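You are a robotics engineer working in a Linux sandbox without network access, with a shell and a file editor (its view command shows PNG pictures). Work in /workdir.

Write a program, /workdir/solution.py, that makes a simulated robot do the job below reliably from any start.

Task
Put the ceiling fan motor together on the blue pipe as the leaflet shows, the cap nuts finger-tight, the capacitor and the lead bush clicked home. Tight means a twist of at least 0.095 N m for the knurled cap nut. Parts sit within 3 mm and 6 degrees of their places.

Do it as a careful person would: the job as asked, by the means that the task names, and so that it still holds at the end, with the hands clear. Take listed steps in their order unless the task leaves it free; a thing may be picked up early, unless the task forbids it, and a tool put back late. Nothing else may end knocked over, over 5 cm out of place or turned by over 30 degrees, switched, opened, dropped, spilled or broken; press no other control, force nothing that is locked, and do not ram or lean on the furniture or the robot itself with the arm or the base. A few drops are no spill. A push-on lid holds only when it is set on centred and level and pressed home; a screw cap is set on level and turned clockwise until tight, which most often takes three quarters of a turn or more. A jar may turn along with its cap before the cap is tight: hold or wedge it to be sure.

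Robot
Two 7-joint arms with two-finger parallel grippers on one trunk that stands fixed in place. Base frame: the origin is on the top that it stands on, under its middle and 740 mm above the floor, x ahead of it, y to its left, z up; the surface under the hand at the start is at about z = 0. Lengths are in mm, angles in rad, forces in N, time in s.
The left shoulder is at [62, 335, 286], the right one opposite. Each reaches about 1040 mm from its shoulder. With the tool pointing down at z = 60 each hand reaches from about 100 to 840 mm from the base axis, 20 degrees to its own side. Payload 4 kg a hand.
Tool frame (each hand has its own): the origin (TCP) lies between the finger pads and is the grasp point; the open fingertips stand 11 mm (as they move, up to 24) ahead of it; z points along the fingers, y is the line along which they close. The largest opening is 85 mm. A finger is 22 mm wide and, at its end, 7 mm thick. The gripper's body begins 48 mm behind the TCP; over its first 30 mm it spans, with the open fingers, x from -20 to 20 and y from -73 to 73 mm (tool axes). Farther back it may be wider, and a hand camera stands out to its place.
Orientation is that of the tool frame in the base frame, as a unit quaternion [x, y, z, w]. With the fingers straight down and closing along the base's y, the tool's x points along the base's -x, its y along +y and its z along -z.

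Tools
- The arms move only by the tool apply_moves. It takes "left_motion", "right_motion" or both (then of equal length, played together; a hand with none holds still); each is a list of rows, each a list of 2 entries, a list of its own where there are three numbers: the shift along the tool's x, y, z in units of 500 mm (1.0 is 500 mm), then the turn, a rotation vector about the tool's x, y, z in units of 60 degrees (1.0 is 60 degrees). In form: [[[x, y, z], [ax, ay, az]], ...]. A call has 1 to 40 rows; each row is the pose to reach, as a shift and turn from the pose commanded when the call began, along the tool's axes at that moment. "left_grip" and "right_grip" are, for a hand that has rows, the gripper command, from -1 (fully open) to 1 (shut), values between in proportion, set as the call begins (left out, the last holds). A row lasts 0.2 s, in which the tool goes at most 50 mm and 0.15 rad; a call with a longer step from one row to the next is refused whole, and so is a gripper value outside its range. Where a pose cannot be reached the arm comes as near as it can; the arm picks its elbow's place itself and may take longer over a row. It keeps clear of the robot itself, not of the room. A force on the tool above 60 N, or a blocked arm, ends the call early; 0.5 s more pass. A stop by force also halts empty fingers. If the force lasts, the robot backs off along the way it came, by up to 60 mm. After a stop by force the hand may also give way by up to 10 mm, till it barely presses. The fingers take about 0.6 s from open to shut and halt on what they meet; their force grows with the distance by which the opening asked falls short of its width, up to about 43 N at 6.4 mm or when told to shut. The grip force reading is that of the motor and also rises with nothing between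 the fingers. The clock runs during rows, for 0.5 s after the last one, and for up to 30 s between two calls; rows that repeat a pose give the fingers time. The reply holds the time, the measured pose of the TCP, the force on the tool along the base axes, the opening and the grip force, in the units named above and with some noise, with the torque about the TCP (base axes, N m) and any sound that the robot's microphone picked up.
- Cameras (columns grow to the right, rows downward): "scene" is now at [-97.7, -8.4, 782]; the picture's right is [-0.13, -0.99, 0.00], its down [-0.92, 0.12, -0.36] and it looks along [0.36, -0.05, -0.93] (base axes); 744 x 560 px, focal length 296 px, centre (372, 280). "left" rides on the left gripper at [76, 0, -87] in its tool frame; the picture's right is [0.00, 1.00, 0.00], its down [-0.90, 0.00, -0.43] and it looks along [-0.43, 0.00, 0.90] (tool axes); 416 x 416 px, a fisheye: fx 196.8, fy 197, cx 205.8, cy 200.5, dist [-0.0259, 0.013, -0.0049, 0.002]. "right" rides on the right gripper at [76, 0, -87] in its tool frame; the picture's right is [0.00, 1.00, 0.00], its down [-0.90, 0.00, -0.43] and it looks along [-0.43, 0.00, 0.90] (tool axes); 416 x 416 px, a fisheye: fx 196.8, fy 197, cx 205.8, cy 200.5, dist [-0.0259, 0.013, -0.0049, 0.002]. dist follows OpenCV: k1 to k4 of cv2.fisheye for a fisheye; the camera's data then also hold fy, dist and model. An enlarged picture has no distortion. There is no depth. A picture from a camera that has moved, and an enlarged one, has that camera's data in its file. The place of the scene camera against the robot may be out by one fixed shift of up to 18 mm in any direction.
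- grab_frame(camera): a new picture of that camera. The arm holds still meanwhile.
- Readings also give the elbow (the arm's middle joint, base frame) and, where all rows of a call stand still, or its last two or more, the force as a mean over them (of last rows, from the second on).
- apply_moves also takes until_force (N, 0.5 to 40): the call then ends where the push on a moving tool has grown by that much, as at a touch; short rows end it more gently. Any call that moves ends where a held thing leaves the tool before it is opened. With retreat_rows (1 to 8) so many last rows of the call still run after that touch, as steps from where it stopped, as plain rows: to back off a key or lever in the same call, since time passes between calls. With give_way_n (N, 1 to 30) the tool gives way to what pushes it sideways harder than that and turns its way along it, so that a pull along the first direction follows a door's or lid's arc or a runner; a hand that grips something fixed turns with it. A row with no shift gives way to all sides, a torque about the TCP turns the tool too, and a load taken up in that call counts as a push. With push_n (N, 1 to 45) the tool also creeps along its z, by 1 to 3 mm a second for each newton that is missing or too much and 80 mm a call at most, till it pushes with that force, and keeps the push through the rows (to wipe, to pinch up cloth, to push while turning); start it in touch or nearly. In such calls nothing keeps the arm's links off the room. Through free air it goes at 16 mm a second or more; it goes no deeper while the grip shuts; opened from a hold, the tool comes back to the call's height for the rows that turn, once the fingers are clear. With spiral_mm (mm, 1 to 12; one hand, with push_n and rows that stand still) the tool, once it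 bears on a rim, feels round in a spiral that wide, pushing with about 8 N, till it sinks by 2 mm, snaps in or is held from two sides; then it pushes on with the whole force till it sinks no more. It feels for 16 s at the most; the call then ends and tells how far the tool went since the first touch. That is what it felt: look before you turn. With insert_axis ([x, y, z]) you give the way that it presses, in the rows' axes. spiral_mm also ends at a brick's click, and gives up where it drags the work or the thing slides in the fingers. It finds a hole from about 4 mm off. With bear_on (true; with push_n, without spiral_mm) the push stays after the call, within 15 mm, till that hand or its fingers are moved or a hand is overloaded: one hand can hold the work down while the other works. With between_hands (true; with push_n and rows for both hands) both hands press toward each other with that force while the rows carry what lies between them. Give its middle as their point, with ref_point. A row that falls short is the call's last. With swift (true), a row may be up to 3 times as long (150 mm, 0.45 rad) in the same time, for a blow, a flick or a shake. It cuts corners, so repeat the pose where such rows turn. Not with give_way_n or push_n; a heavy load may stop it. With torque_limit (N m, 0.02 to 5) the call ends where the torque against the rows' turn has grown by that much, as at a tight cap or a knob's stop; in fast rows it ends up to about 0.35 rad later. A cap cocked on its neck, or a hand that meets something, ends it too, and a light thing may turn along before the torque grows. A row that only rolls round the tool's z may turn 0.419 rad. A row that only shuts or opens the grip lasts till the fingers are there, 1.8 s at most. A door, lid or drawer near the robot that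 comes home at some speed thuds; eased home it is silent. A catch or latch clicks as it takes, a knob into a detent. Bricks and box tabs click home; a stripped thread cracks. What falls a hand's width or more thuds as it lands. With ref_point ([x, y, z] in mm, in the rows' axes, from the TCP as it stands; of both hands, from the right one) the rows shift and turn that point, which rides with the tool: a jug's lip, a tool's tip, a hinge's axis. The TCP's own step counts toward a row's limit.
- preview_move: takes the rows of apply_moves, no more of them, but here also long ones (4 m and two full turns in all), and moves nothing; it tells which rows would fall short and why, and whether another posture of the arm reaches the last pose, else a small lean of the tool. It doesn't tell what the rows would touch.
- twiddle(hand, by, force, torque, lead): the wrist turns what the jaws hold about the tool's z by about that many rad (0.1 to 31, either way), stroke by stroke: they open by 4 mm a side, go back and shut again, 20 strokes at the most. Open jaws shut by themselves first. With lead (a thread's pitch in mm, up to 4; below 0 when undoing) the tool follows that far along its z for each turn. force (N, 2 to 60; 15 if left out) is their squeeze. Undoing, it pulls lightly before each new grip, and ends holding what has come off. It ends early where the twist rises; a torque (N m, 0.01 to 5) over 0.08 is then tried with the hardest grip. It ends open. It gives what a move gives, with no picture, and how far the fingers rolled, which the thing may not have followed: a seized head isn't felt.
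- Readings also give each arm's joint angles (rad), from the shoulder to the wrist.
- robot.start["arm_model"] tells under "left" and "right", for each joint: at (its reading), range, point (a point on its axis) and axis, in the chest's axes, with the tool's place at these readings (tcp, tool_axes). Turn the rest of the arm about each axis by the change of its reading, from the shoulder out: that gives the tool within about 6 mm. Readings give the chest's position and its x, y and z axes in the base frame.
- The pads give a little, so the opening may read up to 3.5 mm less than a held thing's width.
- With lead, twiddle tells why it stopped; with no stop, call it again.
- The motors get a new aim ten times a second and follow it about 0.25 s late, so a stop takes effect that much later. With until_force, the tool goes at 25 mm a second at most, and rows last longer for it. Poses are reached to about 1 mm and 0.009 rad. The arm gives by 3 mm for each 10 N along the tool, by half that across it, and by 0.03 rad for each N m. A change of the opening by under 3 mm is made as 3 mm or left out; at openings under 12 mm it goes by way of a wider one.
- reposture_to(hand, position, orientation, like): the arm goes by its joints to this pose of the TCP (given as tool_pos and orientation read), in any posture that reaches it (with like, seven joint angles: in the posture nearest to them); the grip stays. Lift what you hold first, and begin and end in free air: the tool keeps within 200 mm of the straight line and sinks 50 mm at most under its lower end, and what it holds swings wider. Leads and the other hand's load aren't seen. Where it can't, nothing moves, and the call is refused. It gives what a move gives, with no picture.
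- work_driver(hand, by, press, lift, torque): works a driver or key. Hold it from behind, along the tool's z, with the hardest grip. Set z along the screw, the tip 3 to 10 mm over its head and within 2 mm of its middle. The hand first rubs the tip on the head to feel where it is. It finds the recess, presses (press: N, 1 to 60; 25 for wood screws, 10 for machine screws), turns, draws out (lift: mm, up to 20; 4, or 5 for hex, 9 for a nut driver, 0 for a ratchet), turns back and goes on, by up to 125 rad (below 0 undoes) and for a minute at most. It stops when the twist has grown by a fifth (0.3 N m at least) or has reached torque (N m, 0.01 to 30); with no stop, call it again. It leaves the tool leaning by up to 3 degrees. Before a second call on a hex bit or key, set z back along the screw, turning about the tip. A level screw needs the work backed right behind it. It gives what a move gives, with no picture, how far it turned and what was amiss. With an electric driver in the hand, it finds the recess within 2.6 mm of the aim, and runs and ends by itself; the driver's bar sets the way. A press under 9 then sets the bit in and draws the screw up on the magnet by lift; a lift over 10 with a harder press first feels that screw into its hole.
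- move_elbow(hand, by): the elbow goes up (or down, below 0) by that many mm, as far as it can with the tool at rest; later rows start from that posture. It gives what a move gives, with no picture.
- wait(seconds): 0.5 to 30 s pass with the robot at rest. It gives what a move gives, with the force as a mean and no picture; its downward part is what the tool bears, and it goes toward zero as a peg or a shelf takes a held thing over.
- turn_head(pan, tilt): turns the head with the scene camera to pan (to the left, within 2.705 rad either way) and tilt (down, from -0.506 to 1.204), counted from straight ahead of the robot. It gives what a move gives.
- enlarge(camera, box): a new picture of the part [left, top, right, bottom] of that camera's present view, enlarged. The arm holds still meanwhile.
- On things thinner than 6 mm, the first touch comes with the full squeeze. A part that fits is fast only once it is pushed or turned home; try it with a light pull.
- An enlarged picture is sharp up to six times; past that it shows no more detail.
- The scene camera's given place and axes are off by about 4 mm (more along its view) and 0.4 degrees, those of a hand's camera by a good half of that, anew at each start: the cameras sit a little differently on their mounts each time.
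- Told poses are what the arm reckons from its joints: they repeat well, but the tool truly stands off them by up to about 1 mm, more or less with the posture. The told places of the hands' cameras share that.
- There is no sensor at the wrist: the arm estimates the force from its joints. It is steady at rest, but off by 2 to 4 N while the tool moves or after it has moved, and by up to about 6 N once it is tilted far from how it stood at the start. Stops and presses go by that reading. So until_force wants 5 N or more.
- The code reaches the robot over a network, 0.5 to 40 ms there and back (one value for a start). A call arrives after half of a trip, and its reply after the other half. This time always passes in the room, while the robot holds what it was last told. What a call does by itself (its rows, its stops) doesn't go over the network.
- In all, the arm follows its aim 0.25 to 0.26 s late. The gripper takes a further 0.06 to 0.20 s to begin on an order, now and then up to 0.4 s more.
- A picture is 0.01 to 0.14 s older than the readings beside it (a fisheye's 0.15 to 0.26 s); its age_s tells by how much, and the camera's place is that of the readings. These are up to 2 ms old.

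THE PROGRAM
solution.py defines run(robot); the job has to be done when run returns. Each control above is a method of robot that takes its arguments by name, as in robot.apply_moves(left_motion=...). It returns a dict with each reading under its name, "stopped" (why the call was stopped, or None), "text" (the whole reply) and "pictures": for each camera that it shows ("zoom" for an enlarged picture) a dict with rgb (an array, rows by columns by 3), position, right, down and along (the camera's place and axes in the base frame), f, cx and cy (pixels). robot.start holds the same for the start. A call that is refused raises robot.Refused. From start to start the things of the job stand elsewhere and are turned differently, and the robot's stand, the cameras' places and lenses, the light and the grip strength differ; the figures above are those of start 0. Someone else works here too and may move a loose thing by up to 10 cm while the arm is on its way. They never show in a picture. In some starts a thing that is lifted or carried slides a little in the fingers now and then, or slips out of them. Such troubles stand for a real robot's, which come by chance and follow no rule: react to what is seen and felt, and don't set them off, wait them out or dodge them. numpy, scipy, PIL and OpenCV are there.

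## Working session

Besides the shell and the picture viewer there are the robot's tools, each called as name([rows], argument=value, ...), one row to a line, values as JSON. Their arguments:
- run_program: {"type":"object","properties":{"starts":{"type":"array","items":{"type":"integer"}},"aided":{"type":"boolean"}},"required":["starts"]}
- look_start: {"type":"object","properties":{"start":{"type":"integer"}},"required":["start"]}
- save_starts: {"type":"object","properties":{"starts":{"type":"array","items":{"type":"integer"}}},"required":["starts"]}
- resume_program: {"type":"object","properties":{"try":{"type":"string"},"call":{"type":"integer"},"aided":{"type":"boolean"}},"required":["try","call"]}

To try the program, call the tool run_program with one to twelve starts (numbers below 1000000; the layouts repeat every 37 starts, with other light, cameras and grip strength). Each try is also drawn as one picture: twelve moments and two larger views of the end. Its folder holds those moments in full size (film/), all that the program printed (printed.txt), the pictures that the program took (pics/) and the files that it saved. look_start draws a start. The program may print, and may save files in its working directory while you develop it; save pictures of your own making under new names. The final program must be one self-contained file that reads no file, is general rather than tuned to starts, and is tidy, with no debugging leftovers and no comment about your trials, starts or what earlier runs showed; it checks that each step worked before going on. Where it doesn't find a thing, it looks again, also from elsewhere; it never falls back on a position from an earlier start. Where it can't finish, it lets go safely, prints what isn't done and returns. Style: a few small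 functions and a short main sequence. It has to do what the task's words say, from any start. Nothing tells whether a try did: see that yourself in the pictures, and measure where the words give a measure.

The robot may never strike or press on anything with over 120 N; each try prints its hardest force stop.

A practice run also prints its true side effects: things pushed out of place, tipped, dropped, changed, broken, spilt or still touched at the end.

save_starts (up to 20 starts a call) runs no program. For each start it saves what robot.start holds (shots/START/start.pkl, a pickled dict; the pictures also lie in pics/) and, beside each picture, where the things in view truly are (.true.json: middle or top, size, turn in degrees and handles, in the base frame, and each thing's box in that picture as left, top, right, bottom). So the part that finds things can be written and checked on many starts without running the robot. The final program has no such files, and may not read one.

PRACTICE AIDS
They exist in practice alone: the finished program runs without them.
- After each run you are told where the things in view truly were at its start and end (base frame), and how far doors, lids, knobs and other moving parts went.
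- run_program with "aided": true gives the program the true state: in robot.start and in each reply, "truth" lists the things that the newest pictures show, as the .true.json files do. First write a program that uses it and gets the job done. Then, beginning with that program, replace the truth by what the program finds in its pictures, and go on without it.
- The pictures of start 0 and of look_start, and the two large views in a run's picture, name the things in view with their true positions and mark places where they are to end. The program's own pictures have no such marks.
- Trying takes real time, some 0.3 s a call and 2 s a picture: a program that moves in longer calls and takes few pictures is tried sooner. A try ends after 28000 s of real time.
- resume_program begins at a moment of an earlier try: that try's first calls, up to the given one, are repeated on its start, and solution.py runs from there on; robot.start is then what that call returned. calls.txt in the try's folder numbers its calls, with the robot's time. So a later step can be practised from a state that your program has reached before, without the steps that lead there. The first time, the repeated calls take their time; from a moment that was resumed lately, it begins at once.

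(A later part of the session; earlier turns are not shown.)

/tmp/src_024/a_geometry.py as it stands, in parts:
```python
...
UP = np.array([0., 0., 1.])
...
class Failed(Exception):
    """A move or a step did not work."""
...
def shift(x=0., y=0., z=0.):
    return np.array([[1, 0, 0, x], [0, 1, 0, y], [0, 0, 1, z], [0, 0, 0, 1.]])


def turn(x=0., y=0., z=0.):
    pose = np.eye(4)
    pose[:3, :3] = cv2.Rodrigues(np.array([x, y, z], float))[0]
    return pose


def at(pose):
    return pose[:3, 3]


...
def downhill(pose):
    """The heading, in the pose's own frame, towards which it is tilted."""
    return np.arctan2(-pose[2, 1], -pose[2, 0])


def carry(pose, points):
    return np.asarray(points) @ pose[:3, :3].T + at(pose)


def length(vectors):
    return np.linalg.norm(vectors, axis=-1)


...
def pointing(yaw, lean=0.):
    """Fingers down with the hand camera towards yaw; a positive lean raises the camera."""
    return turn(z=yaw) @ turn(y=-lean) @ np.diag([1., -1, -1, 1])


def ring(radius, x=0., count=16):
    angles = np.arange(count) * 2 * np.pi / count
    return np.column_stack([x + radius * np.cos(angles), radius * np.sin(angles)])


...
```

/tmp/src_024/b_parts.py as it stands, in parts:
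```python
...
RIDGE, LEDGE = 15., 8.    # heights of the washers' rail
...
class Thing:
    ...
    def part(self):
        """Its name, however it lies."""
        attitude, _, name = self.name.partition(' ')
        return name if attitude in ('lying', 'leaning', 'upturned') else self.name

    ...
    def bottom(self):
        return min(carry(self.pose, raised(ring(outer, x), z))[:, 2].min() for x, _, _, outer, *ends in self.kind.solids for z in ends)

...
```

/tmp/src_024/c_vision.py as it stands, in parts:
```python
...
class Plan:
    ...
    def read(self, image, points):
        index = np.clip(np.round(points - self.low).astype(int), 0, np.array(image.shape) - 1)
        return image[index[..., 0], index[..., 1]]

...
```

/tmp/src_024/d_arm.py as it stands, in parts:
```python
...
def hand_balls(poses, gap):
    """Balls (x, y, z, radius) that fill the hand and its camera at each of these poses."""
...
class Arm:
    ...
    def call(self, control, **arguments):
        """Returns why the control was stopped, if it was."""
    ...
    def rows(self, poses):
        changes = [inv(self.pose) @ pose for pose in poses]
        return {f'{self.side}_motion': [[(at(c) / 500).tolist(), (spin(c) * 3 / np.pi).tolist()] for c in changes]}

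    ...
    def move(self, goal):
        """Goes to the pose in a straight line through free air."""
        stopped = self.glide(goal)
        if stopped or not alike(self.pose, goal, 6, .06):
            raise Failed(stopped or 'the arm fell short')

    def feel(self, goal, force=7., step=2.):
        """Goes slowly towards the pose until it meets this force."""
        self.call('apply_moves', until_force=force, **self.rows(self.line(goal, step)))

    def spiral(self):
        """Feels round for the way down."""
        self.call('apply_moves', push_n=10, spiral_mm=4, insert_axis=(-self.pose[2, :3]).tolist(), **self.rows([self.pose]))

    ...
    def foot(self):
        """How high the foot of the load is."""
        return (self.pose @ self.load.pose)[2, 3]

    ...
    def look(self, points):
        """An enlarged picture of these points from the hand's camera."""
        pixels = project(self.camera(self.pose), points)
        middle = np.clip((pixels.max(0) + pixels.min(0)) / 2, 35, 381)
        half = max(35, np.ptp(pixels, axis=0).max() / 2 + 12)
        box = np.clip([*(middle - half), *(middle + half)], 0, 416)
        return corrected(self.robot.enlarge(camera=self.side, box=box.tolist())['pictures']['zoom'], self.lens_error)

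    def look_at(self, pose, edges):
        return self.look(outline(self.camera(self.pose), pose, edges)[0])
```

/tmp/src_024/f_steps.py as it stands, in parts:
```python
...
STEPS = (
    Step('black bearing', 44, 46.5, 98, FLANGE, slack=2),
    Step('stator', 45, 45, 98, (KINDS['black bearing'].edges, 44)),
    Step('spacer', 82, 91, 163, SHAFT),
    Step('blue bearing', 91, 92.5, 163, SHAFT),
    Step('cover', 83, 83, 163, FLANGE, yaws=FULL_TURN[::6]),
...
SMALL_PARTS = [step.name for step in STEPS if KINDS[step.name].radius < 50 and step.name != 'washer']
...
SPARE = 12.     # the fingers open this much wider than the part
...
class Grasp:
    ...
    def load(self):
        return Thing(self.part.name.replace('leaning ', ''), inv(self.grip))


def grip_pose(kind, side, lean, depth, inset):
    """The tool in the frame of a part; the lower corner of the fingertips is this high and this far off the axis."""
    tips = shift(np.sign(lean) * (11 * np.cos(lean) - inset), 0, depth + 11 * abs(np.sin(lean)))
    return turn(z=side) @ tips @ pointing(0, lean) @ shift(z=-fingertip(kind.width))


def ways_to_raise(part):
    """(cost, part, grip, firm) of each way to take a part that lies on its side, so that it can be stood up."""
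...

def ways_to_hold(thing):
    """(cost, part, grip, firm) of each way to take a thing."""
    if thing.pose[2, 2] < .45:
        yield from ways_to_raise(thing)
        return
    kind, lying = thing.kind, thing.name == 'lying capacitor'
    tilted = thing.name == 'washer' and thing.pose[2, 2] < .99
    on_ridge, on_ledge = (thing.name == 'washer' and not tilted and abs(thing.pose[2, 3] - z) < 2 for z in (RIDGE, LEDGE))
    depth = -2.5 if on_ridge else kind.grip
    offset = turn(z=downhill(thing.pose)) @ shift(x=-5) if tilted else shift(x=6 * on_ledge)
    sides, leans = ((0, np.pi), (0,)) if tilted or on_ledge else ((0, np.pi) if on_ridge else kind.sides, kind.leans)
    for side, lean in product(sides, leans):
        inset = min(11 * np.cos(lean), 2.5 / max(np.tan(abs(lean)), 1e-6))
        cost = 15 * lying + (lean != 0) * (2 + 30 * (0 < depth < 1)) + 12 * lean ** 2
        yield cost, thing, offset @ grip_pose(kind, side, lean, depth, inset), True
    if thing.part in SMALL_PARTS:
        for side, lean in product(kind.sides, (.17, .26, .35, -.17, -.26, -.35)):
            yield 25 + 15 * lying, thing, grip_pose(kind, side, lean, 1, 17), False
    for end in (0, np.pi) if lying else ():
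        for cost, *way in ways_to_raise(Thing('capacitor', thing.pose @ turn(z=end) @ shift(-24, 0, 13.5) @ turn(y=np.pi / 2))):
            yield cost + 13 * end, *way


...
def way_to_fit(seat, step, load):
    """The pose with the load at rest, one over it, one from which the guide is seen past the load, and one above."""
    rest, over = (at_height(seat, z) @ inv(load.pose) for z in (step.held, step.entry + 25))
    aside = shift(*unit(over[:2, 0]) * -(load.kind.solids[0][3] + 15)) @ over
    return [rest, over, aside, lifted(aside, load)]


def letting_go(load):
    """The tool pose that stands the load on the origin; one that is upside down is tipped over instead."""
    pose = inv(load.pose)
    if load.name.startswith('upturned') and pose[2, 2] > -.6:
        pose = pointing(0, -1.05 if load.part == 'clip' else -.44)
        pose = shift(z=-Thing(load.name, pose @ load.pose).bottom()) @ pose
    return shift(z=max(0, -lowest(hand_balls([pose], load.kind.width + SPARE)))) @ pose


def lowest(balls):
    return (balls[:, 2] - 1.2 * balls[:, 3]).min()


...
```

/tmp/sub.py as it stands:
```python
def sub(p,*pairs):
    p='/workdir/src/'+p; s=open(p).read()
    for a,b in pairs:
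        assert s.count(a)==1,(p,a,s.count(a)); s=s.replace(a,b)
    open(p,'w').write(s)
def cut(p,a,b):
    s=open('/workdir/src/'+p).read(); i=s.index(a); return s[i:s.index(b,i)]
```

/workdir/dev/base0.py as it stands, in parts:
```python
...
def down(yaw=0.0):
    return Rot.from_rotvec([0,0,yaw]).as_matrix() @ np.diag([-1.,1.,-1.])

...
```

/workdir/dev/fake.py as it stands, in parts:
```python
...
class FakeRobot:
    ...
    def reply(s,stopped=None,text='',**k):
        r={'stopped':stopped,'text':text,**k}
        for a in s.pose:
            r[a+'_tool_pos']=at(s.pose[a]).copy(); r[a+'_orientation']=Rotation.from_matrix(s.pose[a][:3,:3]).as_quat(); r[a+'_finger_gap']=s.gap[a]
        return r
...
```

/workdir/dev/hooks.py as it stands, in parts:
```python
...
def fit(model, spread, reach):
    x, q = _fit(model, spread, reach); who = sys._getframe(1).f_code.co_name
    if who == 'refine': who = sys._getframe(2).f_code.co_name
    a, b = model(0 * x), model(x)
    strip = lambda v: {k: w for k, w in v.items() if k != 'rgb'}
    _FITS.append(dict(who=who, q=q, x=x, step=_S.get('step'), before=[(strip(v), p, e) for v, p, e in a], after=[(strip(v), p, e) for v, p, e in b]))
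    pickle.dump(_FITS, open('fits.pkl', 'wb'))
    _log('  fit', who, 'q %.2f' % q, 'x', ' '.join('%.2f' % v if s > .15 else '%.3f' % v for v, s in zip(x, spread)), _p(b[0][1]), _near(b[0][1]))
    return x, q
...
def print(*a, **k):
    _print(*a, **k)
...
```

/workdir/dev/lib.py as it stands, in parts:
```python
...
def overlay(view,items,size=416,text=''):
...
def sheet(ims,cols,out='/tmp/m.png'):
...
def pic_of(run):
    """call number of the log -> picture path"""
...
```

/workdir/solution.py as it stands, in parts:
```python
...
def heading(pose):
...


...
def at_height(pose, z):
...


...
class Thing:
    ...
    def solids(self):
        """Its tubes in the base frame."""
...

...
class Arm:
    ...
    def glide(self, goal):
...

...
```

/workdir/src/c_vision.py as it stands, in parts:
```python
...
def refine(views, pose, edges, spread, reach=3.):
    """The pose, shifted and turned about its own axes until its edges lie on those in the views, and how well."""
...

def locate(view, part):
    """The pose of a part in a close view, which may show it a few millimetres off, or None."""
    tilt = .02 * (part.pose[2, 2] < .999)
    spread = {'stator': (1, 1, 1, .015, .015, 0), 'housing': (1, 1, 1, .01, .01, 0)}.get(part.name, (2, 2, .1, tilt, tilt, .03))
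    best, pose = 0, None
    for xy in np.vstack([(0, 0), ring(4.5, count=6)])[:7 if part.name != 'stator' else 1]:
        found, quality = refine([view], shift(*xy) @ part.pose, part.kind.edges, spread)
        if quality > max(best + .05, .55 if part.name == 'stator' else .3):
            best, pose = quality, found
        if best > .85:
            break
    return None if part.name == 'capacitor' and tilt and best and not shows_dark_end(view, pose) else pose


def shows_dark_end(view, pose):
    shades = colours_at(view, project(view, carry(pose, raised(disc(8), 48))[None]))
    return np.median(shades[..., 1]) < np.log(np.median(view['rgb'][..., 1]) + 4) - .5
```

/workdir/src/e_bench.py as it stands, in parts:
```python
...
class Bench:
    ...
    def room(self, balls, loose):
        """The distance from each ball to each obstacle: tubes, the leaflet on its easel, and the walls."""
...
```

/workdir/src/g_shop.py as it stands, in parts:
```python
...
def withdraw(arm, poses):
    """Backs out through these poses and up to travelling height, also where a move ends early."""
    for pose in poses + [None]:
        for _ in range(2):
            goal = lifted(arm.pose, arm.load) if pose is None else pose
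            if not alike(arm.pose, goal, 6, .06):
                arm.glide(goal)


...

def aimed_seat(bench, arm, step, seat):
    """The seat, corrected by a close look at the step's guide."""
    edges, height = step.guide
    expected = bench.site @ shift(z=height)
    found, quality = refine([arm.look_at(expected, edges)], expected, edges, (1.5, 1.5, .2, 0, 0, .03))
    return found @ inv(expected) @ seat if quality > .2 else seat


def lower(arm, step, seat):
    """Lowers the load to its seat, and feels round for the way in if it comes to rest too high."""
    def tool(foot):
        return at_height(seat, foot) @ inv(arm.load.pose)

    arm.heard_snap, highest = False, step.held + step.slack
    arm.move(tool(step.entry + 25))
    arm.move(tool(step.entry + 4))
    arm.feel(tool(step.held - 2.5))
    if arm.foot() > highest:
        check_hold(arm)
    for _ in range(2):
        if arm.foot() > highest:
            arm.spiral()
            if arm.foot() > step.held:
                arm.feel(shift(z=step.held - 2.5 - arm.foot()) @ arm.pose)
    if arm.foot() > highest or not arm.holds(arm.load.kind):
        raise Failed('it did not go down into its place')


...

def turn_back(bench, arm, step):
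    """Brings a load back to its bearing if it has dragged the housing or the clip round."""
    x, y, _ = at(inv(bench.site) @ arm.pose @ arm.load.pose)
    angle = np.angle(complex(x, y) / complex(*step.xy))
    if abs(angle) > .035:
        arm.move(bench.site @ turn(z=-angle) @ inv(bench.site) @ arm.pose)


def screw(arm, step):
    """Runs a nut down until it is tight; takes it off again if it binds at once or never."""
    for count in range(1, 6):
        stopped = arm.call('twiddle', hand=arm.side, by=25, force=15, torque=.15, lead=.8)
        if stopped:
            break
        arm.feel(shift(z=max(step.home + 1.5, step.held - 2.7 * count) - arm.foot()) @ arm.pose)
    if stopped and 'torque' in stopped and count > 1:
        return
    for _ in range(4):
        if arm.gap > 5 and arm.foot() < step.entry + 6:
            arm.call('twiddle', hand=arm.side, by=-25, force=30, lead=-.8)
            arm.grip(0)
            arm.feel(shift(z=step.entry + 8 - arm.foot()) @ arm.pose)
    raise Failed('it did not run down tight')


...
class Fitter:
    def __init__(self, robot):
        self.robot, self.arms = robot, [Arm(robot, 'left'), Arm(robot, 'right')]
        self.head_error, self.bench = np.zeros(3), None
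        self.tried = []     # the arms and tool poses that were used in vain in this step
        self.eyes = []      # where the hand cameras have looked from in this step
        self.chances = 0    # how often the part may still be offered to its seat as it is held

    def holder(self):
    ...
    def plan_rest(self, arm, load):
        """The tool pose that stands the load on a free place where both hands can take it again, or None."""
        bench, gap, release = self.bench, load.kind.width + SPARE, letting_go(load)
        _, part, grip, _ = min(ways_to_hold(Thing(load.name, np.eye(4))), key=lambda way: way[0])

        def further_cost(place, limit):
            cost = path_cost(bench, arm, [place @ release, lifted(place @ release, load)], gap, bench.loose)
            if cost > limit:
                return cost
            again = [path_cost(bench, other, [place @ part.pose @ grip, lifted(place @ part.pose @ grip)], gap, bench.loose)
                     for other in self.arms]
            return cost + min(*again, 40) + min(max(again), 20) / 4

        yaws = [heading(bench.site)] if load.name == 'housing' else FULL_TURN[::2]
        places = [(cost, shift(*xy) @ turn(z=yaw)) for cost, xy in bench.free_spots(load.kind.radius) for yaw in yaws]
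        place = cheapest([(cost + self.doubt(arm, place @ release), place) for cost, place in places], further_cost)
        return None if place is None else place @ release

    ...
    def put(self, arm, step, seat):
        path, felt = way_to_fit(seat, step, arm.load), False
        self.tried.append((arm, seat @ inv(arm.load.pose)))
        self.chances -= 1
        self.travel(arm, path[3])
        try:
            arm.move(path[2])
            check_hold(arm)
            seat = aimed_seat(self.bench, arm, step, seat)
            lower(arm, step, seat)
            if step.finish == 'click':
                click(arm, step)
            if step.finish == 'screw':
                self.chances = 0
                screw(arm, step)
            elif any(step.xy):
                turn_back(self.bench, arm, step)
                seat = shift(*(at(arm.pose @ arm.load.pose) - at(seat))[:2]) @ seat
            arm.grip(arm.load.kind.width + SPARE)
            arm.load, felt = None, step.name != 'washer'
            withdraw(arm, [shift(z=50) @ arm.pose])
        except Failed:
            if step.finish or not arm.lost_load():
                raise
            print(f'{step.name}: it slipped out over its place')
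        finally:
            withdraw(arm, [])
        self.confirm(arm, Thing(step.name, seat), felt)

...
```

View /workdir/runs/024_start22/pics/000_scene.png

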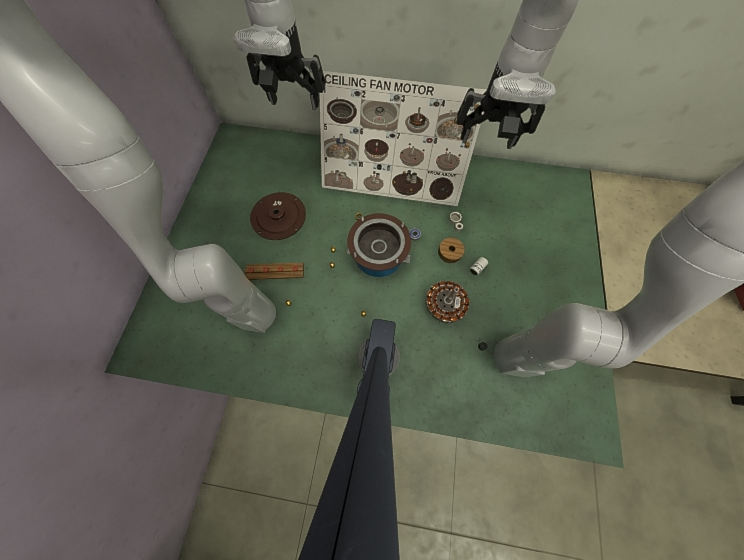

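```bash
cd /workdir && python3 - <<'E'
exec(open('/tmp/sub.py').read())
# ---- vision: one multi-start helper
sub('c_vision.py',(cut('c_vision.py','def locate(view, part):','def shows_dark_end'),
'''def sought(view, pose, edges, spread, radius, enough):
    """The best of the fits begun at the pose and this far round it, and how good it is."""
    best = pose, 0
    for xy in np.vstack([(0, 0), ring(radius, count=6)])[:7 if radius else 1]:
        found = refine([view], shift(*xy) @ pose, edges, spread)
        if found[1] > best[1] + .05:
            best = found
        if best[1] > enough:
            break
    return best


def locate(view, part):
    """The pose of a part in a close view, which may show it a few millimetres off, or None."""
    tilt, stator = .02 * (part.pose[2, 2] < .999), part.name == 'stator'
    spread = {'stator': (1, 1, 1, .015, .015, 0), 'housing': (1, 1, 1, .01, .01, 0)}.get(part.name, (2, 2, .1, tilt, tilt, .03))
    pose, quality = sought(view, part.pose, part.kind.edges, spread, 0 if stator else 4.5, .85)
    if quality < (.55 if stator else .3) or (part.name == 'capacitor' and tilt and not shows_dark_end(view, pose)):
        return None
    return pose


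'''))
# ---- grasps
sub('f_steps.py',(cut('f_steps.py','def ways_to_hold(thing):','    if thing.part in SMALL_PARTS:'),
'''def ways_to_shift(part):
    """The same for taking it from above, so that it can be laid down where there is more room."""
    axis, kind = part.pose[:3, 2], part.kind
    flat = shift(*at(part.pose) + kind.height / 2 * axis - kind.radius * UP) @ turn(z=np.arctan2(axis[1], axis[0]))
    for cost, _, grip, firm in ways_to_hold(Thing(part.name, flat)):
        yield 30 + cost + 10 * abs(grip[1, 0]), part, inv(part.pose) @ flat @ grip, firm


def ways_to_hold(thing):
    """(cost, part, grip, firm) of each way to take a thing."""
    if thing.pose[2, 2] < .45:
        yield from (*ways_to_raise(thing), *ways_to_shift(thing))
        return
    kind, lying = thing.kind, thing.name == 'lying capacitor'
    tilted = thing.name == 'washer' and thing.pose[2, 2] < .99
    on_ridge, on_ledge = (thing.name == 'washer' and not tilted and abs(thing.pose[2, 3] - z) < 2 for z in (RIDGE, LEDGE))
    offset = turn(z=downhill(thing.pose)) @ shift(x=-5) if tilted else shift(x=6 * on_ledge)
    for side, lean in product((0, np.pi), (0,)) if tilted or on_ledge else product(kind.sides, kind.leans):
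        astride = on_ridge and abs(np.sin(side)) < .1
        depth, inset = -2.5 if astride else kind.grip, min(11 * np.cos(lean), 2.5 / max(np.tan(abs(lean)), 1e-6))
        cost = 15 * lying + 20 * (on_ridge and not astride) + (lean != 0) * (2 + 30 * (0 < depth < 1)) + 12 * lean ** 2
        yield cost, thing, offset @ grip_pose(kind, side, lean, depth, inset), True
'''),
(cut('f_steps.py','def letting_go(load):','def lowest'),
'''def letting_go(load):
    """The tool pose that stands the load on the origin; else it is laid down, or tipped over if it is upside down."""
    pose = inv(load.pose)
    if pose[2, 2] > -.6:
        pose = pointing(0, {'upturned clip': -1.05, 'upturned bush': -.44}.get(load.name, 0))
        pose = shift(z=-Thing(load.name, pose @ load.pose).bottom()) @ pose
    return shift(z=max(0, -lowest(hand_balls([pose], load.kind.width + SPARE)))) @ pose


'''))
sub('g_shop.py',
(cut('g_shop.py','def aimed_seat','def lower'),
'''def misplacement(bench, arm, step):
    """How the step's guide has moved from its place, by a close look."""
    edges, height = step.guide
    expected = bench.site @ shift(z=height)
    found, quality = sought(arm.look_at(expected, edges), expected, edges, (1.5, 1.5, .2, 0, 0, .03), 3, .5)
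    return found @ inv(expected) if quality > .2 else np.eye(4)


'''),
("""    for _ in range(2):
        if arm.foot() > highest:
            arm.spiral()""","""    for _ in range(2):
        if arm.foot() > highest and step.finish != 'screw':
            arm.spiral()"""),
(cut('g_shop.py','def turn_back','def screw'),
'''def turn_back(arm, step, site):
    """Brings a load back to its bearing if it has dragged the housing or the clip round."""
    for _ in range(3):
        x, y, _ = at(inv(site) @ arm.pose @ arm.load.pose)
        angle = np.angle(complex(x, y) / complex(*step.xy))
        if abs(angle) > .025:
            arm.move(site @ turn(z=-angle) @ inv(site) @ arm.pose)


def start_thread(arm):
    """Turns a nut back and then on under a light push, and tries it with a light pull."""
    arm.call('apply_moves', push_n=7, **arm.rows([arm.pose @ turn(z=.35 * k) for k in (-1, -2, -1, 0, 1, 2)]))
    height = arm.foot()
    arm.feel(shift(z=7) @ arm.pose, 8, 1)
    if arm.foot() > height + 2:
        raise Failed('the thread did not take')


'''),
("""            seat = aimed_seat(self.bench, arm, step, seat)
            lower(arm, step, seat)""","""            moved = misplacement(self.bench, arm, step)
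            seat, site = moved @ seat, shift(*at(moved @ self.bench.site) - at(self.bench.site)) @ self.bench.site
            lower(arm, step, seat)"""),
("""                self.chances = 0
                screw(arm, step)""","""                start_thread(arm)
                self.chances = 0
                screw(arm, step)"""),
("turn_back(self.bench, arm, step)","turn_back(arm, step, site)"),
("ways_to_hold(Thing(load.name, np.eye(4)))","ways_to_hold(Thing(load.name, release @ load.pose))"))
E
sed -i "s/if who == 'refine': who = sys._getframe(2).f_code.co_name/if who == 'refine': who = sys._getframe(2).f_code.co_name\n    if who == 'sought': who = sys._getframe(3).f_code.co_name/" dev/hooks.py
cat > /tmp/aim.py <<'E'
exec(open('/workdir/dev/lib.py').read())
import collections
S=collections.defaultdict(list)
for path in sorted(glob.glob('/workdir/runs/02[0-4]_start*')):
    run=path.split('/')[-1]
    try: F=pickle.load(open(path+'/fits.pkl','rb'))
    except Exception: continue
    P=pic_of(run)
    for f in F:
        if f['who']!='aimed_seat': continue
        v,pose,edges=f['before'][0]; S[f['step']].append(f['q'])
        if f['q']<=.5 and v['id'] in P:
            view=dict(v,rgb=load(P[v['id']])['rgb']); p,q=sought(view,pose,edges,(1.5,1.5,.2,0,0,.03),3,.5); old=f['after'][0][1]
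            pt=edges[0][2]+(0,0,0)
            d=carry(p,pt)-carry(old,pt)
            if length(d)>.4: print(run,v['id'],f['step'],'q %.2f -> %.2f'%(f['q'],q),'change',d,'total',carry(p,pt)-carry(pose,pt))
for k,v in S.items(): print(k,len(v),np.percentile(v,(0,10,50,90)))
E
OMP_NUM_THREADS=1 python3 /tmp/aim.py
```

```text
020_start5 624 nut q 0.27 -> 0.35 change [-1.04 -4.97  0.01] total [-3.39 -4.62  0.  ]
020_start5 638 nut q 0.27 -> 0.47 change [ 0.28 -3.09 -0.01] total [-1.99 -4.18  0.  ]
020_start5 652 nut q 0.25 -> 0.35 change [ 2.06 -3.94  0.01] total [-0.13 -3.04  0.  ]
022_start11 428 clip q 0.00 -> 0.18 change [-0.97 -5.3  -0.02] total [-0.97 -5.3  -0.02]
022_start15 147 housing q 0.13 -> 0.53 change [0.74 4.79 0.02] total [0.44 5.34 0.01]
022_start15 212 black bearing q 0.19 -> 0.66 change [ 3.98  3.52 -0.02] total [ 5.69  3.21 -0.02]
022_start15 318 spacer q 0.37 -> 0.48 change [-3.81  2.58 -0.02] total [-3.34  1.09 -0.01]
022_start15 474 washer q 0.33 -> 0.62 change [-3.95  0.64 -0.01] total [-3.62  2.35 -0.01]
022_start15 514 washer q 0.32 -> 0.38 change [ 8.97 -0.07 -0.04] total [ 5.84  1.28 -0.01]
022_start15 540 washer q 0.20 -> 0.27 change [ 5.92  0.97 -0.01] total [ 4.83  0.6  -0.01]
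022_start15 599 nut q 0.25 -> 0.62 change [ 4.59 -1.21 -0.01] total [ 4.68 -2.49 -0.01]
022_start18 776 capacitor q 0.42 -> 0.49 change [ 0.1  -0.58  0.  ] total [-0.59  0.21  0.03]
022_start42 533 clip q 0.22 -> 0.33 change [-3.16  0.9   0.01] total [-2.38 -0.08  0.  ]
023_start11 962 clip q 0.00 -> 0.22 change [-3.11  2.75  0.01] total [-3.11  2.75  0.01]
024_start21 415 washer q 0.33 -> 0.53 change [ 1.81 -1.75 -0.  ] total [ 3.75  0.2  -0.  ]
024_start21 499 nut q 0.22 -> 0.90 change [2.36 1.69 0.02] total [3.09 1.38 0.01]
black bearing 31 [0.19 0.61 0.66 0.69]
stator 31 [0.84 1.   1.   1.  ]
spacer 31 [0.37 1.   1.   1.  ]
blue bearing 29 [1. 1. 1. 1.]
cover 31 [0.3  0.34 0.41 0.46]
washer 110 [0.2  0.58 0.68 1.  ]
nut 109 [0.22 0.67 0.9  1.  ]
clip 24 [0.   0.15 1.   1.  ]
capacitor 21 [0.4  0.42 0.47 0.58]
bush 21 [1. 1. 1. 1.]
housing 12 [0.13 0.47 0.53 0.56]
```

```bash
cd /workdir && python3 - <<'E'
exec(open('/workdir/dev/lib.py').read())
ims=[]
for run,n in ('022_start11',428),('022_start42',533),('023_start11',962),('024_start21',415),('020_start5',638):
    P=pic_of(run)
    for f in pickle.load(open(f'runs/{run}/fits.pkl','rb')):
        v,p,e=f['after'][0]
        if v['id']==n: ims.append(overlay(dict(v,rgb=load(P[n])['rgb']),[(p,e)],300,f'{run} {n}'))
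sheet(ims,5)
E
/tmp/L 022_start11 426 436 150
```

```text
426 . apply l  [384.2  20.4 214.3] F [-0.8 -0.2 -0.9] gap 20.9  
427 fit measure q 0.72 x 0.59 0.16 -0.23 0.001 -0.006 [384.0 19.7 187.8 | tilt 0.4 yaw -90.4] TRUTH pacitor clip [384.0, 0.0, 196.0] foot 188.0 tilt 0
428 fit aimed_seat q 0.00 x 0.00 0.00 0.00 [384.1 -5.8 44.7 | tilt 0.0 yaw -90.2] TRUTH d fan stator [385.0, -5.0, 104.0] foot 45.0 tilt 0 yaw 177.0
429 . apply l  [384.2  -5.2 214.5] F [ 0.   0.4 -0.2] gap 20.9  
430 . apply l  [384.   -5.3 193.6] F [-0.7  2.3  0.1] gap 20.9  
431 . apply l {'until_force': 7.0} [384.6  -5.8 137.8] F [0.2 1.1 5.5] gap 20.9  
432 . apply l {'left_grip': 0.22} [384.5  -5.7 137.8] F [-0.8 -0.7  1.4] gap 32.7  
433 . apply l  [384.1  -6.5 185.8] F [-1.1  0.5 -0.2] gap 32.7  
434 . apply l  [384.6  -6.8 214.1] F [ 0.3 -0.6 -0.2] gap 32.7  
434 confirm left clip 
435 fit is_seated q 0.55 x 0.44 1.11 2.70 0.011 [385.2 -6.3 113.7 | tilt 0.0 yaw -89.6] TRUTH pacitor clip [385.0, -24.0, 119.0] foot 110.0 tilt 3 yaw
435 handle capacitor
435 look_into [ 426.4 -449.8   30. ] 
436 . repos l  [329.3 329.7 339.8] F [-0.3 -0.9  1.2] gap 32.7  
```

View /tmp/m.png

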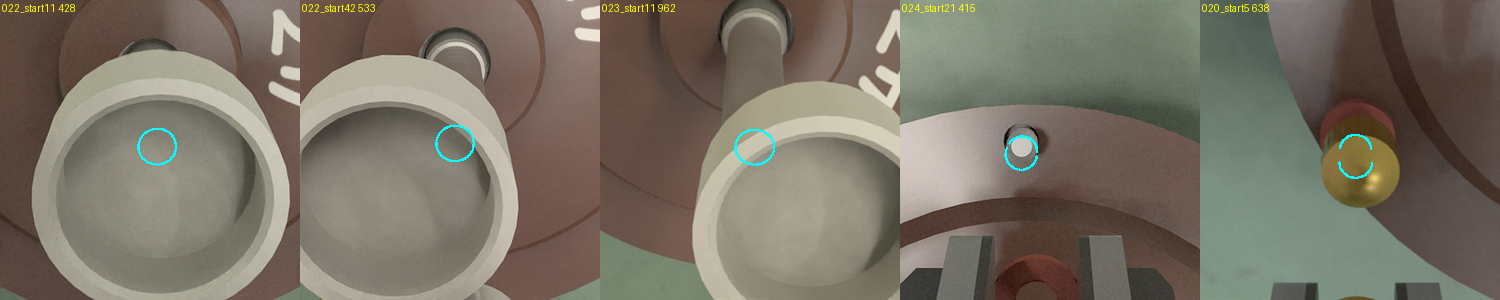

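```bash
cd /workdir && python3 - <<'E'
exec(open('/tmp/sub.py').read())
sub('f_steps.py',("-(load.kind.solids[0][3] + 15)","-(load.kind.radius + 15)"))
sub('g_shop.py',("if quality > .2 else np.eye(4)","if quality > .25 else np.eye(4)"))
E
cat > dev/exp_nut2.py <<'E'

def run(robot):
    np.set_printoptions(precision=1, suppress=True, linewidth=200)
    arm = Arm(robot, 'right'); R = pointing(heading(arm.pose)); arm.load = Thing('nut', shift(z=27.4) @ np.diag([1., -1, -1, 1]))
    seat = np.array([439., 42.6]); step = STEPS[11]
    def tool(xy, foot): return shift(*xy, foot + 27.4) @ R
    def say(w): print('  %-8s xy' % w, at(arm.pose)[:2] - seat, 'foot %.1f' % arm.foot(), 'F', np.array(arm.reply['right_ft_force']), arm.gap, (arm.reply['stopped'] or '')[:50], flush=True)
    offs = [(0, 0), (1.5, 0), (0, 1.5), (-1.5, 0), (0, -1.5), (2.5, 0), (0, 2.5), (-2.5, 0), (0, -2.5), (0, 0)]
    for k, off in enumerate(offs):
        print(off)
        xy = seat + R[:2, :2] @ off
        arm.glide(tool(xy, 103)); say('over')
        arm.feel(tool(xy, 93.5)); say('feel')
        try: start_thread(arm); say('TOOK')
        except Failed: say('free'); continue
        if k == len(offs) - 1: break
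        arm.call('apply_moves', **arm.rows([arm.pose @ turn(z=-a) for a in np.arange(1, 7) * .35])); say('back')
        arm.feel(at_height(arm.pose, 103 + 27.4), 10, 1); say('up')
        if arm.pose[2, 3] - 27.4 < 101: break
    screw(arm, step); say('screwed'); print(arm.reply['text'][-400:])
    arm.grip(30); arm.load = None; withdraw(arm, [])
E
cat src/*.py dev/exp_nut2.py > solution.py
```

```text
(no output)
```

resume_program(try="024_start30", call=301)

```text
start 30: the program crashed; ended at 624 s after 51 calls; force stops 0; side effects: none; picture: runs/026_start30/film.png
truly, at the start (base frame, mm): black-sealed bearing middle [510.0, -78.0, 5.0], turned -5.0 degrees; rewound fan stator middle [177.0, -99.0, 59.0], turned 91.0 degrees; brass spacer middle [297.0, -236.0, 5.0], turned 98.0 degrees; blue-sealed bearing middle [249.0, 12.0, 6.0], turned -66.0 degrees; brown top cover middle [447.0, 295.0, 12.0], turned -87.0 degrees; capacitor clip middle [497.0, 82.0, 8.0], turned -163.0 degrees; knurled cap nut middle [224.0, 64.0, 8.0], turned -6.0 degrees; knurled cap nut middle [244.0, 341.0, 8.0], turned 78.0 degrees; knurled cap nut middle [260.0, 190.0, 8.0], turned 13.0 degrees; knurled cap nut middle [280.0, 81.0, 8.0], turned 125.0 degrees; white running capacitor middle [450.0, -196.0, 14.0], turned 29.0 degrees; black lead bush middle [270.0, -68.0, 7.0], turned -86.0 degrees; studded rotor housing middle [385.0, 95.0, 68.0], turned -90.0 degrees; washer rest middle [309.0, 287.0, 8.0], turned -89.0 degrees; stator rest middle [425.0, -105.0, 13.0], turned -90.0 degrees; motor leaflet middle [679.0, 95.0, 133.0], turned -90.0 degrees
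truly, at the end (base frame, mm): rewound fan stator middle [384.0, 94.0, 104.0], turned -178.0 degrees; brown top cover middle [384.0, 95.0, 95.0], turned -91.0 degrees; red fibre washer middle [439.0, 147.0, 89.0], turned -137.0 degrees; red fibre washer middle [332.0, 149.0, 89.0], turned -45.0 degrees; capacitor clip middle [497.0, 82.0, 8.0], turned -163.0 degrees; knurled cap nut middle [447.0, 52.0, 94.0], turned 151.0 degrees; knurled cap nut middle [244.0, 341.0, 8.0], turned 78.0 degrees; white running capacitor middle [450.0, -196.0, 14.0], turned 29.0 degrees; black lead bush middle [270.0, -68.0, 7.0], turned -86.0 degrees; studded rotor housing middle [384.0, 95.0, 68.0], turned -91.0 degrees; stator rest middle [425.0, -105.0, 13.0], turned -90.0 degrees; motor leaflet middle [679.0, 95.0, 133.0], turned -90.0 degrees; washer rest middle [309.0, 287.0, 8.0], turned -89.0 degrees
4] 12.5 
(0, 1.5)
  over     xy [-0.4 -0.7] foot 103.2 F [-1.7  0.5  1.2] 12.5 
  feel     xy [-1.  -0.6] foot 95.7 F [-2.2 -1.7  5.7] 12.5 
  TOOK     xy [-1.2 -1.9] foot 93.9 F [ 0.6 -1.   2.1] 12.9 stopped in row 7 (right hand): the force on the to
  back     xy [-0.9 -0.4] foot 94.1 F [0.9 0.8 1.1] 12.5 
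  up       xy [-1.4 -0.9] foot 103.1 F [-0.7 -1.4 -0.8] 12.5 
(-1.5, 0)
  over     xy [-1.4  1. ] foot 102.8 F [ 0.6  0.5 -0.3] 12.5 
  feel     xy [-0.8  1. ] foot 95.5 F [-0.6 -2.   5.1] 12.5 
  free     xy [-1.   1.4] foot 98.8 F [-0.6  1.  -0.2] 12.5 
(0, -1.5)
  over     xy [1.3 0.2] foot 102.8 F [-1.3 -1.5  0.4] 12.5 
  feel     xy [1.3 1.2] foot 95.5 F [-2.6 -1.5  4.9] 12.5 
  free     xy [1.2 2. ] foot 98.6 F [-1.5 -0.1  0.4] 12.5 
(2.5, 0)
  over     xy [ 1.9 -2.1] foot 103.6 F [-1.6  0.6  0.8] 12.5 
  feel     xy [ 2.  -1.3] foot 95.4 F [-2.7 -0.9  5.9] 12.5 
  free     xy [ 1.8 -1.8] foot 99.9 F [-1.2  1.1 -1.4] 12.5 
(0, 2.5)
  over     xy [-1.8 -2.1] foot 102.6 F [-0.2  0.8  0.9] 12.5 
  feel     xy [-1.8 -1.4] foot 93.8 F [ 0.6 -0.8  2.9] 12.5 stopped in row 5 (right hand): the force on the to
  TOOK     xy [-2.1 -1.9] foot 92.6 F [ 0.3 -1.8  0.6] 12.9 stopped in row 8 (right hand): the force on the to
  back     xy [-1.6 -1.6] foot 93.7 F [-2.2 -0.6  0.1] 12.5 
  up       xy [-2.  -1.7] foot 101.6 F [-0.3  0.  -1.4] 12.5 
(-2.5, 0)
  over     xy [-1.9  2.1] foot 103.1 F [-0.8 -0.4  0.8] 12.5 
  feel     xy [-1.4  1.8] foot 94.5 F [-1.8  0.4  5.1] 12.5 stopped in row 5 (right hand): the force on the to
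  free     xy [-1.3  1.1] foot 99.0 F [-2.2 -0.3  0.3] 12.5 
(0, -2.5)
  over     xy [1.5 2.8] foot 102.7 F [-1.4  0.4  1.8] 12.5 
  feel     xy [1.4 1.5] foot 94.5 F [-2.1 -0.8  5.8] 12.5 
  free     xy [1.6 1.5] foot 98.9 F [ 0.1 -1.1  1.1] 12.5 
(0, 0)
  over     xy [ 0.3 -0.6] foot 103.1 F [-1.6  1.8  2.3] 12.5 
  feel     xy [-0.4  0.7] foot 94.4 F [-3.3 -0.9  3.7] 12.5 
  free     xy [0.1 0.8] foot 97.8 F [-0.2 -1.4  0.9] 12.5 
Traceback (most recent call last):
  File "solution.py", line 1706, in run
    screw(arm, step); say('screwed'); print(arm.reply['text'][-400:])
    ~~~~~^^^^^^^^^^^
  File "solution.py", line 1252, in screw
    raise Failed('it did not run down tight')
<run_path>.Failed: it did not run down tight
```

```bash
cd /workdir; cut -c1-110 runs/026_start30/printed.txt | head -16
```

```text
(0, 0)
  over     xy [-0.5  0.1] foot 102.8 F [-0.4 -0.7  0. ] 13.7 
  feel     xy [-0.5 -0.6] foot 96.1 F [-1.5 -0.1  2.5] 13.3 stopped in row 5 (right hand): the force on the to
  TOOK     xy [-0.3 -1.3] foot 95.0 F [-3.9 -4.2 -0.2] 13.7 stopped in row 8 (right hand): the force on the to
  back     xy [0.5 0.5] foot 95.4 F [-0.5 -0.3  0.4] 13.7 
  up       xy [0.5 0.1] foot 103.1 F [-0.9 -0.5 -0.2] 13.7 
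(1.5, 0)
  over     xy [ 1.  -1.2] foot 102.4 F [-1.  -0.3  0.5] 13.7 
  feel     xy [ 0.4 -0.8] foot 95.5 F [-4.  -2.7  4.1] 13.7 
  TOOK     xy [ 0.  -1.7] foot 94.0 F [-3.3 -2.1 -0.8] 12.5 stopped in row 8 (right hand): the force on the to
  back     xy [1.3 0.9] foot 95.2 F [-0.9  3.8  2.1] 12.5 
  up       xy [ 0.5 -1.5] foot 101.7 F [-2.1 -0.1 -1.4] 12.5 
(0, 1.5)
  over     xy [-0.4 -0.7] foot 103.2 F [-1.7  0.5  1.2] 12.5 
  feel     xy [-1.  -0.6] foot 95.7 F [-2.2 -1.7  5.7] 12.5 
  TOOK     xy [-1.2 -1.9] foot 93.9 F [ 0.6 -1.   2.1] 12.9 stopped in row 7 (right hand): the force on the to
```

```bash
cd /workdir && python3 - <<'E'
exec(open('/tmp/sub.py').read())
sub('g_shop.py',("for k in (-1, -2, -1, 0, 1, 2)]","for k in (1, 2)]"),("Turns a nut back and then on under a light push","Turns a nut on a little under a light push"),("push_n=7","push_n=6"))
E
sed -i 's/offs = .*/offs = [(0, 0), (1, 0), (0, 1), (0, -3), (0, 0)]/; s/seat = np.array(\[439., 42.6\])/seat = np.array([438.8, 42.])/' dev/exp_nut2.py
cat src/*.py dev/exp_nut2.py > solution.py
```

```text
(no output)
```

resume_program(try="024_start30", call=301)

```text
start 30: the program ran to its end; ended at 724 s after 35 calls; force stops 0; side effects: none; picture: runs/027_start30/film.png
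truly, at the start (base frame, mm): black-sealed bearing middle [510.0, -78.0, 5.0], turned -5.0 degrees; rewound fan stator middle [177.0, -99.0, 59.0], turned 91.0 degrees; brass spacer middle [297.0, -236.0, 5.0], turned 98.0 degrees; blue-sealed bearing middle [249.0, 12.0, 6.0], turned -66.0 degrees; brown top cover middle [447.0, 295.0, 12.0], turned -87.0 degrees; capacitor clip middle [497.0, 82.0, 8.0], turned -163.0 degrees; knurled cap nut middle [224.0, 64.0, 8.0], turned -6.0 degrees; knurled cap nut middle [244.0, 341.0, 8.0], turned 78.0 degrees; knurled cap nut middle [260.0, 190.0, 8.0], turned 13.0 degrees; knurled cap nut middle [280.0, 81.0, 8.0], turned 125.0 degrees; white running capacitor middle [450.0, -196.0, 14.0], turned 29.0 degrees; black lead bush middle [270.0, -68.0, 7.0], turned -86.0 degrees; studded rotor housing middle [385.0, 95.0, 68.0], turned -90.0 degrees; washer rest middle [309.0, 287.0, 8.0], turned -89.0 degrees; stator rest middle [425.0, -105.0, 13.0], turned -90.0 degrees; motor leaflet middle [679.0, 95.0, 133.0], turned -90.0 degrees
truly, at the end (base frame, mm): rewound fan stator middle [385.0, 95.0, 104.0], turned -177.0 degrees; brown top cover middle [385.0, 95.0, 95.0], turned -90.0 degrees; red fibre washer middle [439.0, 148.0, 89.0], turned -135.0 degrees; red fibre washer middle [332.0, 42.0, 89.0], turned -136.0 degrees; capacitor clip middle [497.0, 82.0, 8.0], turned -163.0 degrees; knurled cap nut middle [438.0, 42.0, 97.0], turned -77.0 degrees; knurled cap nut middle [244.0, 341.0, 8.0], turned 78.0 degrees; white running capacitor middle [450.0, -196.0, 14.0], turned 29.0 degrees; black lead bush middle [270.0, -68.0, 7.0], turned -86.0 degrees; studded rotor housing middle [385.0, 95.0, 68.0], turned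 -90.0 degrees; stator rest middle [425.0, -105.0, 13.0], turned -90.0 degrees; motor leaflet middle [679.0, 95.0, 133.0], turned -90.0 degrees; washer rest middle [309.0, 287.0, 8.0], turned -89.0 degrees
(0, 0)
  over     xy [-0.7 -0.2] foot 102.8 F [-0.3 -0.6  0.4] 13.7 
  feel     xy [-0.6  0. ] foot 96.4 F [-1.6 -0.5  2.4] 13.3 stopped in row 5 (right hand): the force on the to
  TOOK     xy [-0.7 -0.1] foot 96.2 F [-3.2 -1.6  0.4] 13.3 stopped in row 7 (right hand): the force on the to
  back     xy [-0.2  0.4] foot 96.9 F [-2.6 -1.2  2. ] 12.9 
  up       xy [0.3 0. ] foot 102.4 F [-2.8 -1.1 -0.6] 12.9 
(1, 0)
  over     xy [ 0.8 -0.8] foot 103.0 F [-2.5  0.9  1.5] 12.9 
  feel     xy [ 0.7 -0.7] foot 96.1 F [-1.7  0.1  1.7] 12.9 stopped in row 5 (right hand): the force on the to
  TOOK     xy [ 0.3 -0.8] foot 96.1 F [-1.7 -1.4 -0.7] 12.5 stopped in row 7 (right hand): the force on the to
  back     xy [0.9 0.5] foot 96.7 F [0.2 2.8 0.3] 12.5 
  up       xy [ 0.4 -0.3] foot 102.8 F [-2.  -0.7 -0.6] 12.5 
(0, 1)
  over     xy [-0.2 -0.9] foot 103.1 F [-0.3 -0.1 -0.8] 12.5 
  feel     xy [-0.9 -1.2] foot 96.2 F [ 2.  -0.6  2.6] 12.5 stopped in row 5 (right hand): the force on the to
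  TOOK     xy [-1.2 -1.3] foot 96.0 F [-2.1 -0.6 -0.5] 12.5 stopped in row 8 (right hand): the force on the to
  back     xy [-0.8 -0.8] foot 96.6 F [-1.   1.7  2.4] 12.5 
  up       xy [-0.7 -1.1] foot 102.6 F [0.3 0.8 0.7] 12.5 
(0, -3)
  over     xy [1.9 2.6] foot 102.5 F [-0.6 -1.8 -0.2] 12.5 
  feel     xy [2.3 2.2] foot 97.7 F [-0.8 -2.6  3.1] 12.5 stopped in row 5 (right hand): the force on the to
  free     xy [2.5 2. ] foot 102.4 F [-0.5  0.2  0.6] 12.5 
(0, 0)
  over     xy [-0.8 -0.3] foot 102.6 F [-2.6  0.   1.7] 12.5 
  feel     xy [-0.9 -0.1] foot 96.0 F [-2.8 -3.6  5.7] 12.5 
  TOOK     xy [-0.8  0. ] foot 95.8 F [-2.5 -0.7  0.8] 12.5 stopped in row 7 (right hand): the force on the to
  screwed  xy [-0.7 -0.2] foot 90.8 F [-0.9 -0.6  0.7] 19.9 the twist at the wrist rose to the torque asked fo
: [0.1, -0.21, -0.1]
right_finger_gap: 19.9
right_gripper_force: 0.1
right_joint angles: [0.808, 0.695, 0.063, 1.492, -0.059, 0.944, -0.894]
right_elbow: [250.1, -138.9, 608.9]
chest position: [0.0, -0.0, 285.8]
chest axes: [[1.0, 0.0, 0.0], [0.0, 1.0, 0.0], [0.0, 0.0, 1.0]]
head pan, tilt: [0.002, 1.199]
fingers rolled: 7.645
strokes: 5
stopped: the twist at the wrist rose to the torque asked for
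```

```bash
cd /workdir && cat dev/fake.py
```

```text
exec(open('/workdir/dev/lib.py').read())
import io, contextlib, traceback
RealPlan=Plan
class Refused(Exception): pass
def truth_things(truth):
    out=[]
    for t in truth:
        n=NAMES.get(t['name']) or {'stator rest':'rest'}.get(t['name'])
        if not n: continue
        c=np.array(t['centre']); y=np.radians(t['yaw'])
        if n=='clip': p=shift(*c[:2])@turn(z=y)@shift(-19)
        elif n=='stator': n='leaning stator'; p=shift(*c[:2])
        elif n=='washer': p=shift(*c[:2])@turn(z=y)
        elif n=='housing': continue
        else: p=shift(*c[:2])@turn(z=y)
        out.append(Thing(n,p))
    W=[t for t in out if t.name=='washer']
    if W: out.append(Thing('rail',shift(*np.mean([at(w.pose) for w in W],0))@turn(z=heading(W[0].pose))))
    return out
class FakeRobot:
    Refused=Refused
    def __init__(s,start,world):
        s.st=pickle.load(open(f'/workdir/shots/{start}/start.pkl','rb')); s.world=world; s.log=[]; s.pose={}; s.gap={}; s.lens={}
        for a in 'left','right':
            p=shift(*s.st[a+'_tool_pos']); p[:3,:3]=Rotation.from_quat(s.st[a+'_orientation']).as_matrix(); s.pose[a]=p; s.gap[a]=85.
            s.lens[a]=carried_view(inv(p),s.st['pictures'][a])
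    def reply(s,stopped=None,text='',**k):
        r={'stopped':stopped,'text':text,**k}
        for a in s.pose:
            r[a+'_tool_pos']=at(s.pose[a]).copy(); r[a+'_orientation']=Rotation.from_matrix(s.pose[a][:3,:3]).as_quat(); r[a+'_finger_gap']=s.gap[a]
        return r
    def step_width(s): return KINDS[s.step.name].width+2
    def wait(s,seconds): return s.reply()
    def turn_head(s,pan,tilt): return s.reply()
    def view(s,camera): return s.st['pictures']['scene'] if camera=='scene' else carried_view(s.pose[camera],s.lens[camera])
    def grab_frame(s,camera): s.log.append('pic'); return {'pictures':{camera:s.view(camera)}}
    def enlarge(s,camera,box):
        s.log.append('pic')
        assert box[2]>box[0]+5 and box[3]>box[1]+5, box
        return {'pictures':{'zoom':s.view(camera)}}
    def reposture_to(s,hand,position,orientation,like=None):
        p=shift(*position); p[:3,:3]=Rotation.from_quat(orientation).as_matrix(); s.pose[hand]=p; s.log.append('jump'); return s.reply()
    def preview_move(s,**k): return {'text':'every row is in reach'}
    def twiddle(s,hand,by,force,lead,torque=None):
        s.turns=getattr(s,'turns',0)+1; s.pose[hand]=shift(z=-1.5)@s.pose[hand]; s.gap[hand]=20; return s.reply(None if s.turns%3 else 'the twist at the wrist rose to the torque asked for')
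    def apply_moves(s,until_force=None,push_n=None,spiral_mm=None,insert_axis=None,**k):
        a='left' if 'left_motion' in k else 'right'; rows=k[a+'_motion']; assert 1<=len(rows)<=40; s.log.append('move')
        prev=np.eye(4)
        for sh,ro in rows:
            c=shift(*np.array(sh)*500)@turn(*np.array(ro)*np.pi/3); d=inv(prev)@c; prev=c
            assert length(at(d))<=50 and length(spin(d))<=.15,(at(d),spin(d))
        s.pose[a]=s.pose[a]@c; text=''
        arm=next((x for x in s.fitter.arms if x.side==a),None)
        if until_force and arm.load:
            floor=(s.step.held if s.gap[a]<s.step_width() else 0) if apart(s.pose[a]@arm.load.pose,s.fitter.bench.site)<90 else 0
            if until_force>10: floor=s.step.home; text='heard: snap'
            foot=(s.pose[a]@arm.load.pose)[2,3]
            if foot<floor: s.pose[a]=shift(z=floor-foot)@s.pose[a]
        if a+'_grip' in k:
            assert -1<=k[a+'_grip']<=1
            s.gap[a]=(1-k[a+'_grip'])/2*85
            if s.gap[a]<1:
                near=min((t for t in s.world if t.name not in('rail','rest')),key=lambda t:apart(t.pose,s.pose[a])+100*(not t.name.endswith(s.step.name)))
                s.world.remove(near); s.gap[a]=near.kind.width-1.5
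            elif arm.load and apart(s.pose[a]@arm.load.pose,s.fitter.bench.housing.pose)>90:
                p=s.pose[a]@arm.load.pose; s.world.append(Thing(arm.load.name,shift(*at(p)[:2])@turn(z=heading(p))))
        return s.reply(text=text)
def trial(start):
    global Plan, tumbled, shows_dark_end, refine, fit, turned_to_studs, tilted_stator
    d=pickle.load(open(f'/workdir/runs/015_start{start}/data.pkl','rb')); t0=time.time()
    real=RealPlan(d['tiles']+[d['cam']],(-200,-750),(1000,800)); world=truth_things(d['truth']); rb=FakeRobot(start,world); out=[]
    world+=[Thing(n,shift(x,y)) for n,x,y in {0:[('nut',300,-41)],9:[('spacer',395,88)]}.get(start,[])]
    class FakePlan(RealPlan):
        def __init__(s,views,low,high): s.eye,s.low,s.high=views[0]['position'],np.array(low),np.array(high)
        def share(s,colour,points): return np.zeros(points.shape[:-2])+(colour=="seen")*(abs(points-(s.low+s.high)/2).max()<170)
        def slide(s,xy,a,b): return xy
        def table(s): return real.table()
        def clearance(s,p): return real.clearance(p)
        def find(s,kind,around=80):
            if kind is LEAFLET: return real.find(kind)
            return [(.9,t.pose.copy()) for t in world if t.kind is kind and t.name!='housing' and (abs(at(t.pose)[:2]-(s.low+s.high)/2)<140).all()]
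    Plan=FakePlan
    shows_dark_end=lambda *a:True
    tumbled=lambda views,thing:thing.pose
    refine=lambda views,pose,*a:(pose,.9)
    fit=lambda model,spread,reach:(model(np.zeros(len(spread))) and np.zeros(len(spread)),.9)
    turned_to_studs=lambda views,pose,*a:pose@turn(z=.1)
    tilted_stator=lambda views,pose:pose@turn(.3 if start==9 else 0)
    class F(Fitter):
        def table_plan(s):
            for arm in s.arms: park(s.bench,arm)
            s.head=d['cam']; out.append('SURVEY'); return real
        def look_into(s,p,arms=()):
            super().look_into(p,arms); a=s.at_work(); arms or out.append('look %d,%d %s(%d,%d)'%(*p[0,:2],a.side[0],*at(a.pose)[:2]))
        def handle(s,step): rb.step=step; super().handle(step)
        def take_over(s,g):
            out.append(f'{g.arm.side[0]} pick {g.thing.name} lean {np.degrees(np.arccos(-g.pose[2,2])):.0f}'+' EDGE'*(not g.firm)+' swing %.1f'%g.arm.joints_for(g.pose)[0]); super().take_over(g)
        def set_down(s,arm): super().set_down(arm); out.append('set down %s'%at(s.bench.loose[-1].pose)[:2].round())
    f=F(rb); rb.fitter=f; lines=[]
    try:
        f.prepare(); world.append(Thing('housing',f.bench.housing.pose)); lines.append(f'== {start} prepare {time.time()-t0:.0f}s jumps {rb.log.count("jump")} unseen {len(f.bench.unseen)} '+', '.join(t.name+('' if any(w.name==t.name and apart(w.pose,t.pose)<35 for w in world) else '(FALSE %d,%d)'%tuple(at(t.pose)[:2])) for t in f.bench.loose if not any(w.name==t.name and apart(w.pose,t.pose)<35 for w in world))+' missing: '+', '.join(w.name for w in world if w.name!='housing' and not any(w.name==t.name and apart(w.pose,t.pose)<35 for t in f.bench.loose)))
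        out.clear(); t1=time.time(); f.take_stock(); lines.append(f'  stock {time.time()-t1:5.1f}s '+'; '.join(out))
        for step in STEPS:
            if not any(w.name.endswith(step.name) for w in world): lines.append('  (no %s)'%step.name); continue
            rb.step=step; t1=time.time(); out.clear(); rb.log.clear(); buf=io.StringIO()
            try:
                with contextlib.redirect_stdout(buf): f.install(step)
            finally: lines.append(f'  {step.name:14s}{time.time()-t1:5.1f}s j{rb.log.count("jump")} m{rb.log.count("move")} p{rb.log.count("pic")} '+'; '.join(out)[:200]+' '+buf.getvalue().replace('\n',' / ')[:200])
        f.stand_clear()
    except Exception: lines.append(traceback.format_exc()[-900:])
    return '\n'.join(lines)
if __name__=='__main__':
    from multiprocessing import Pool
    for l in Pool(2).imap(trial,[int(a) for a in sys.argv[1:]]): print(l,flush=True)
```

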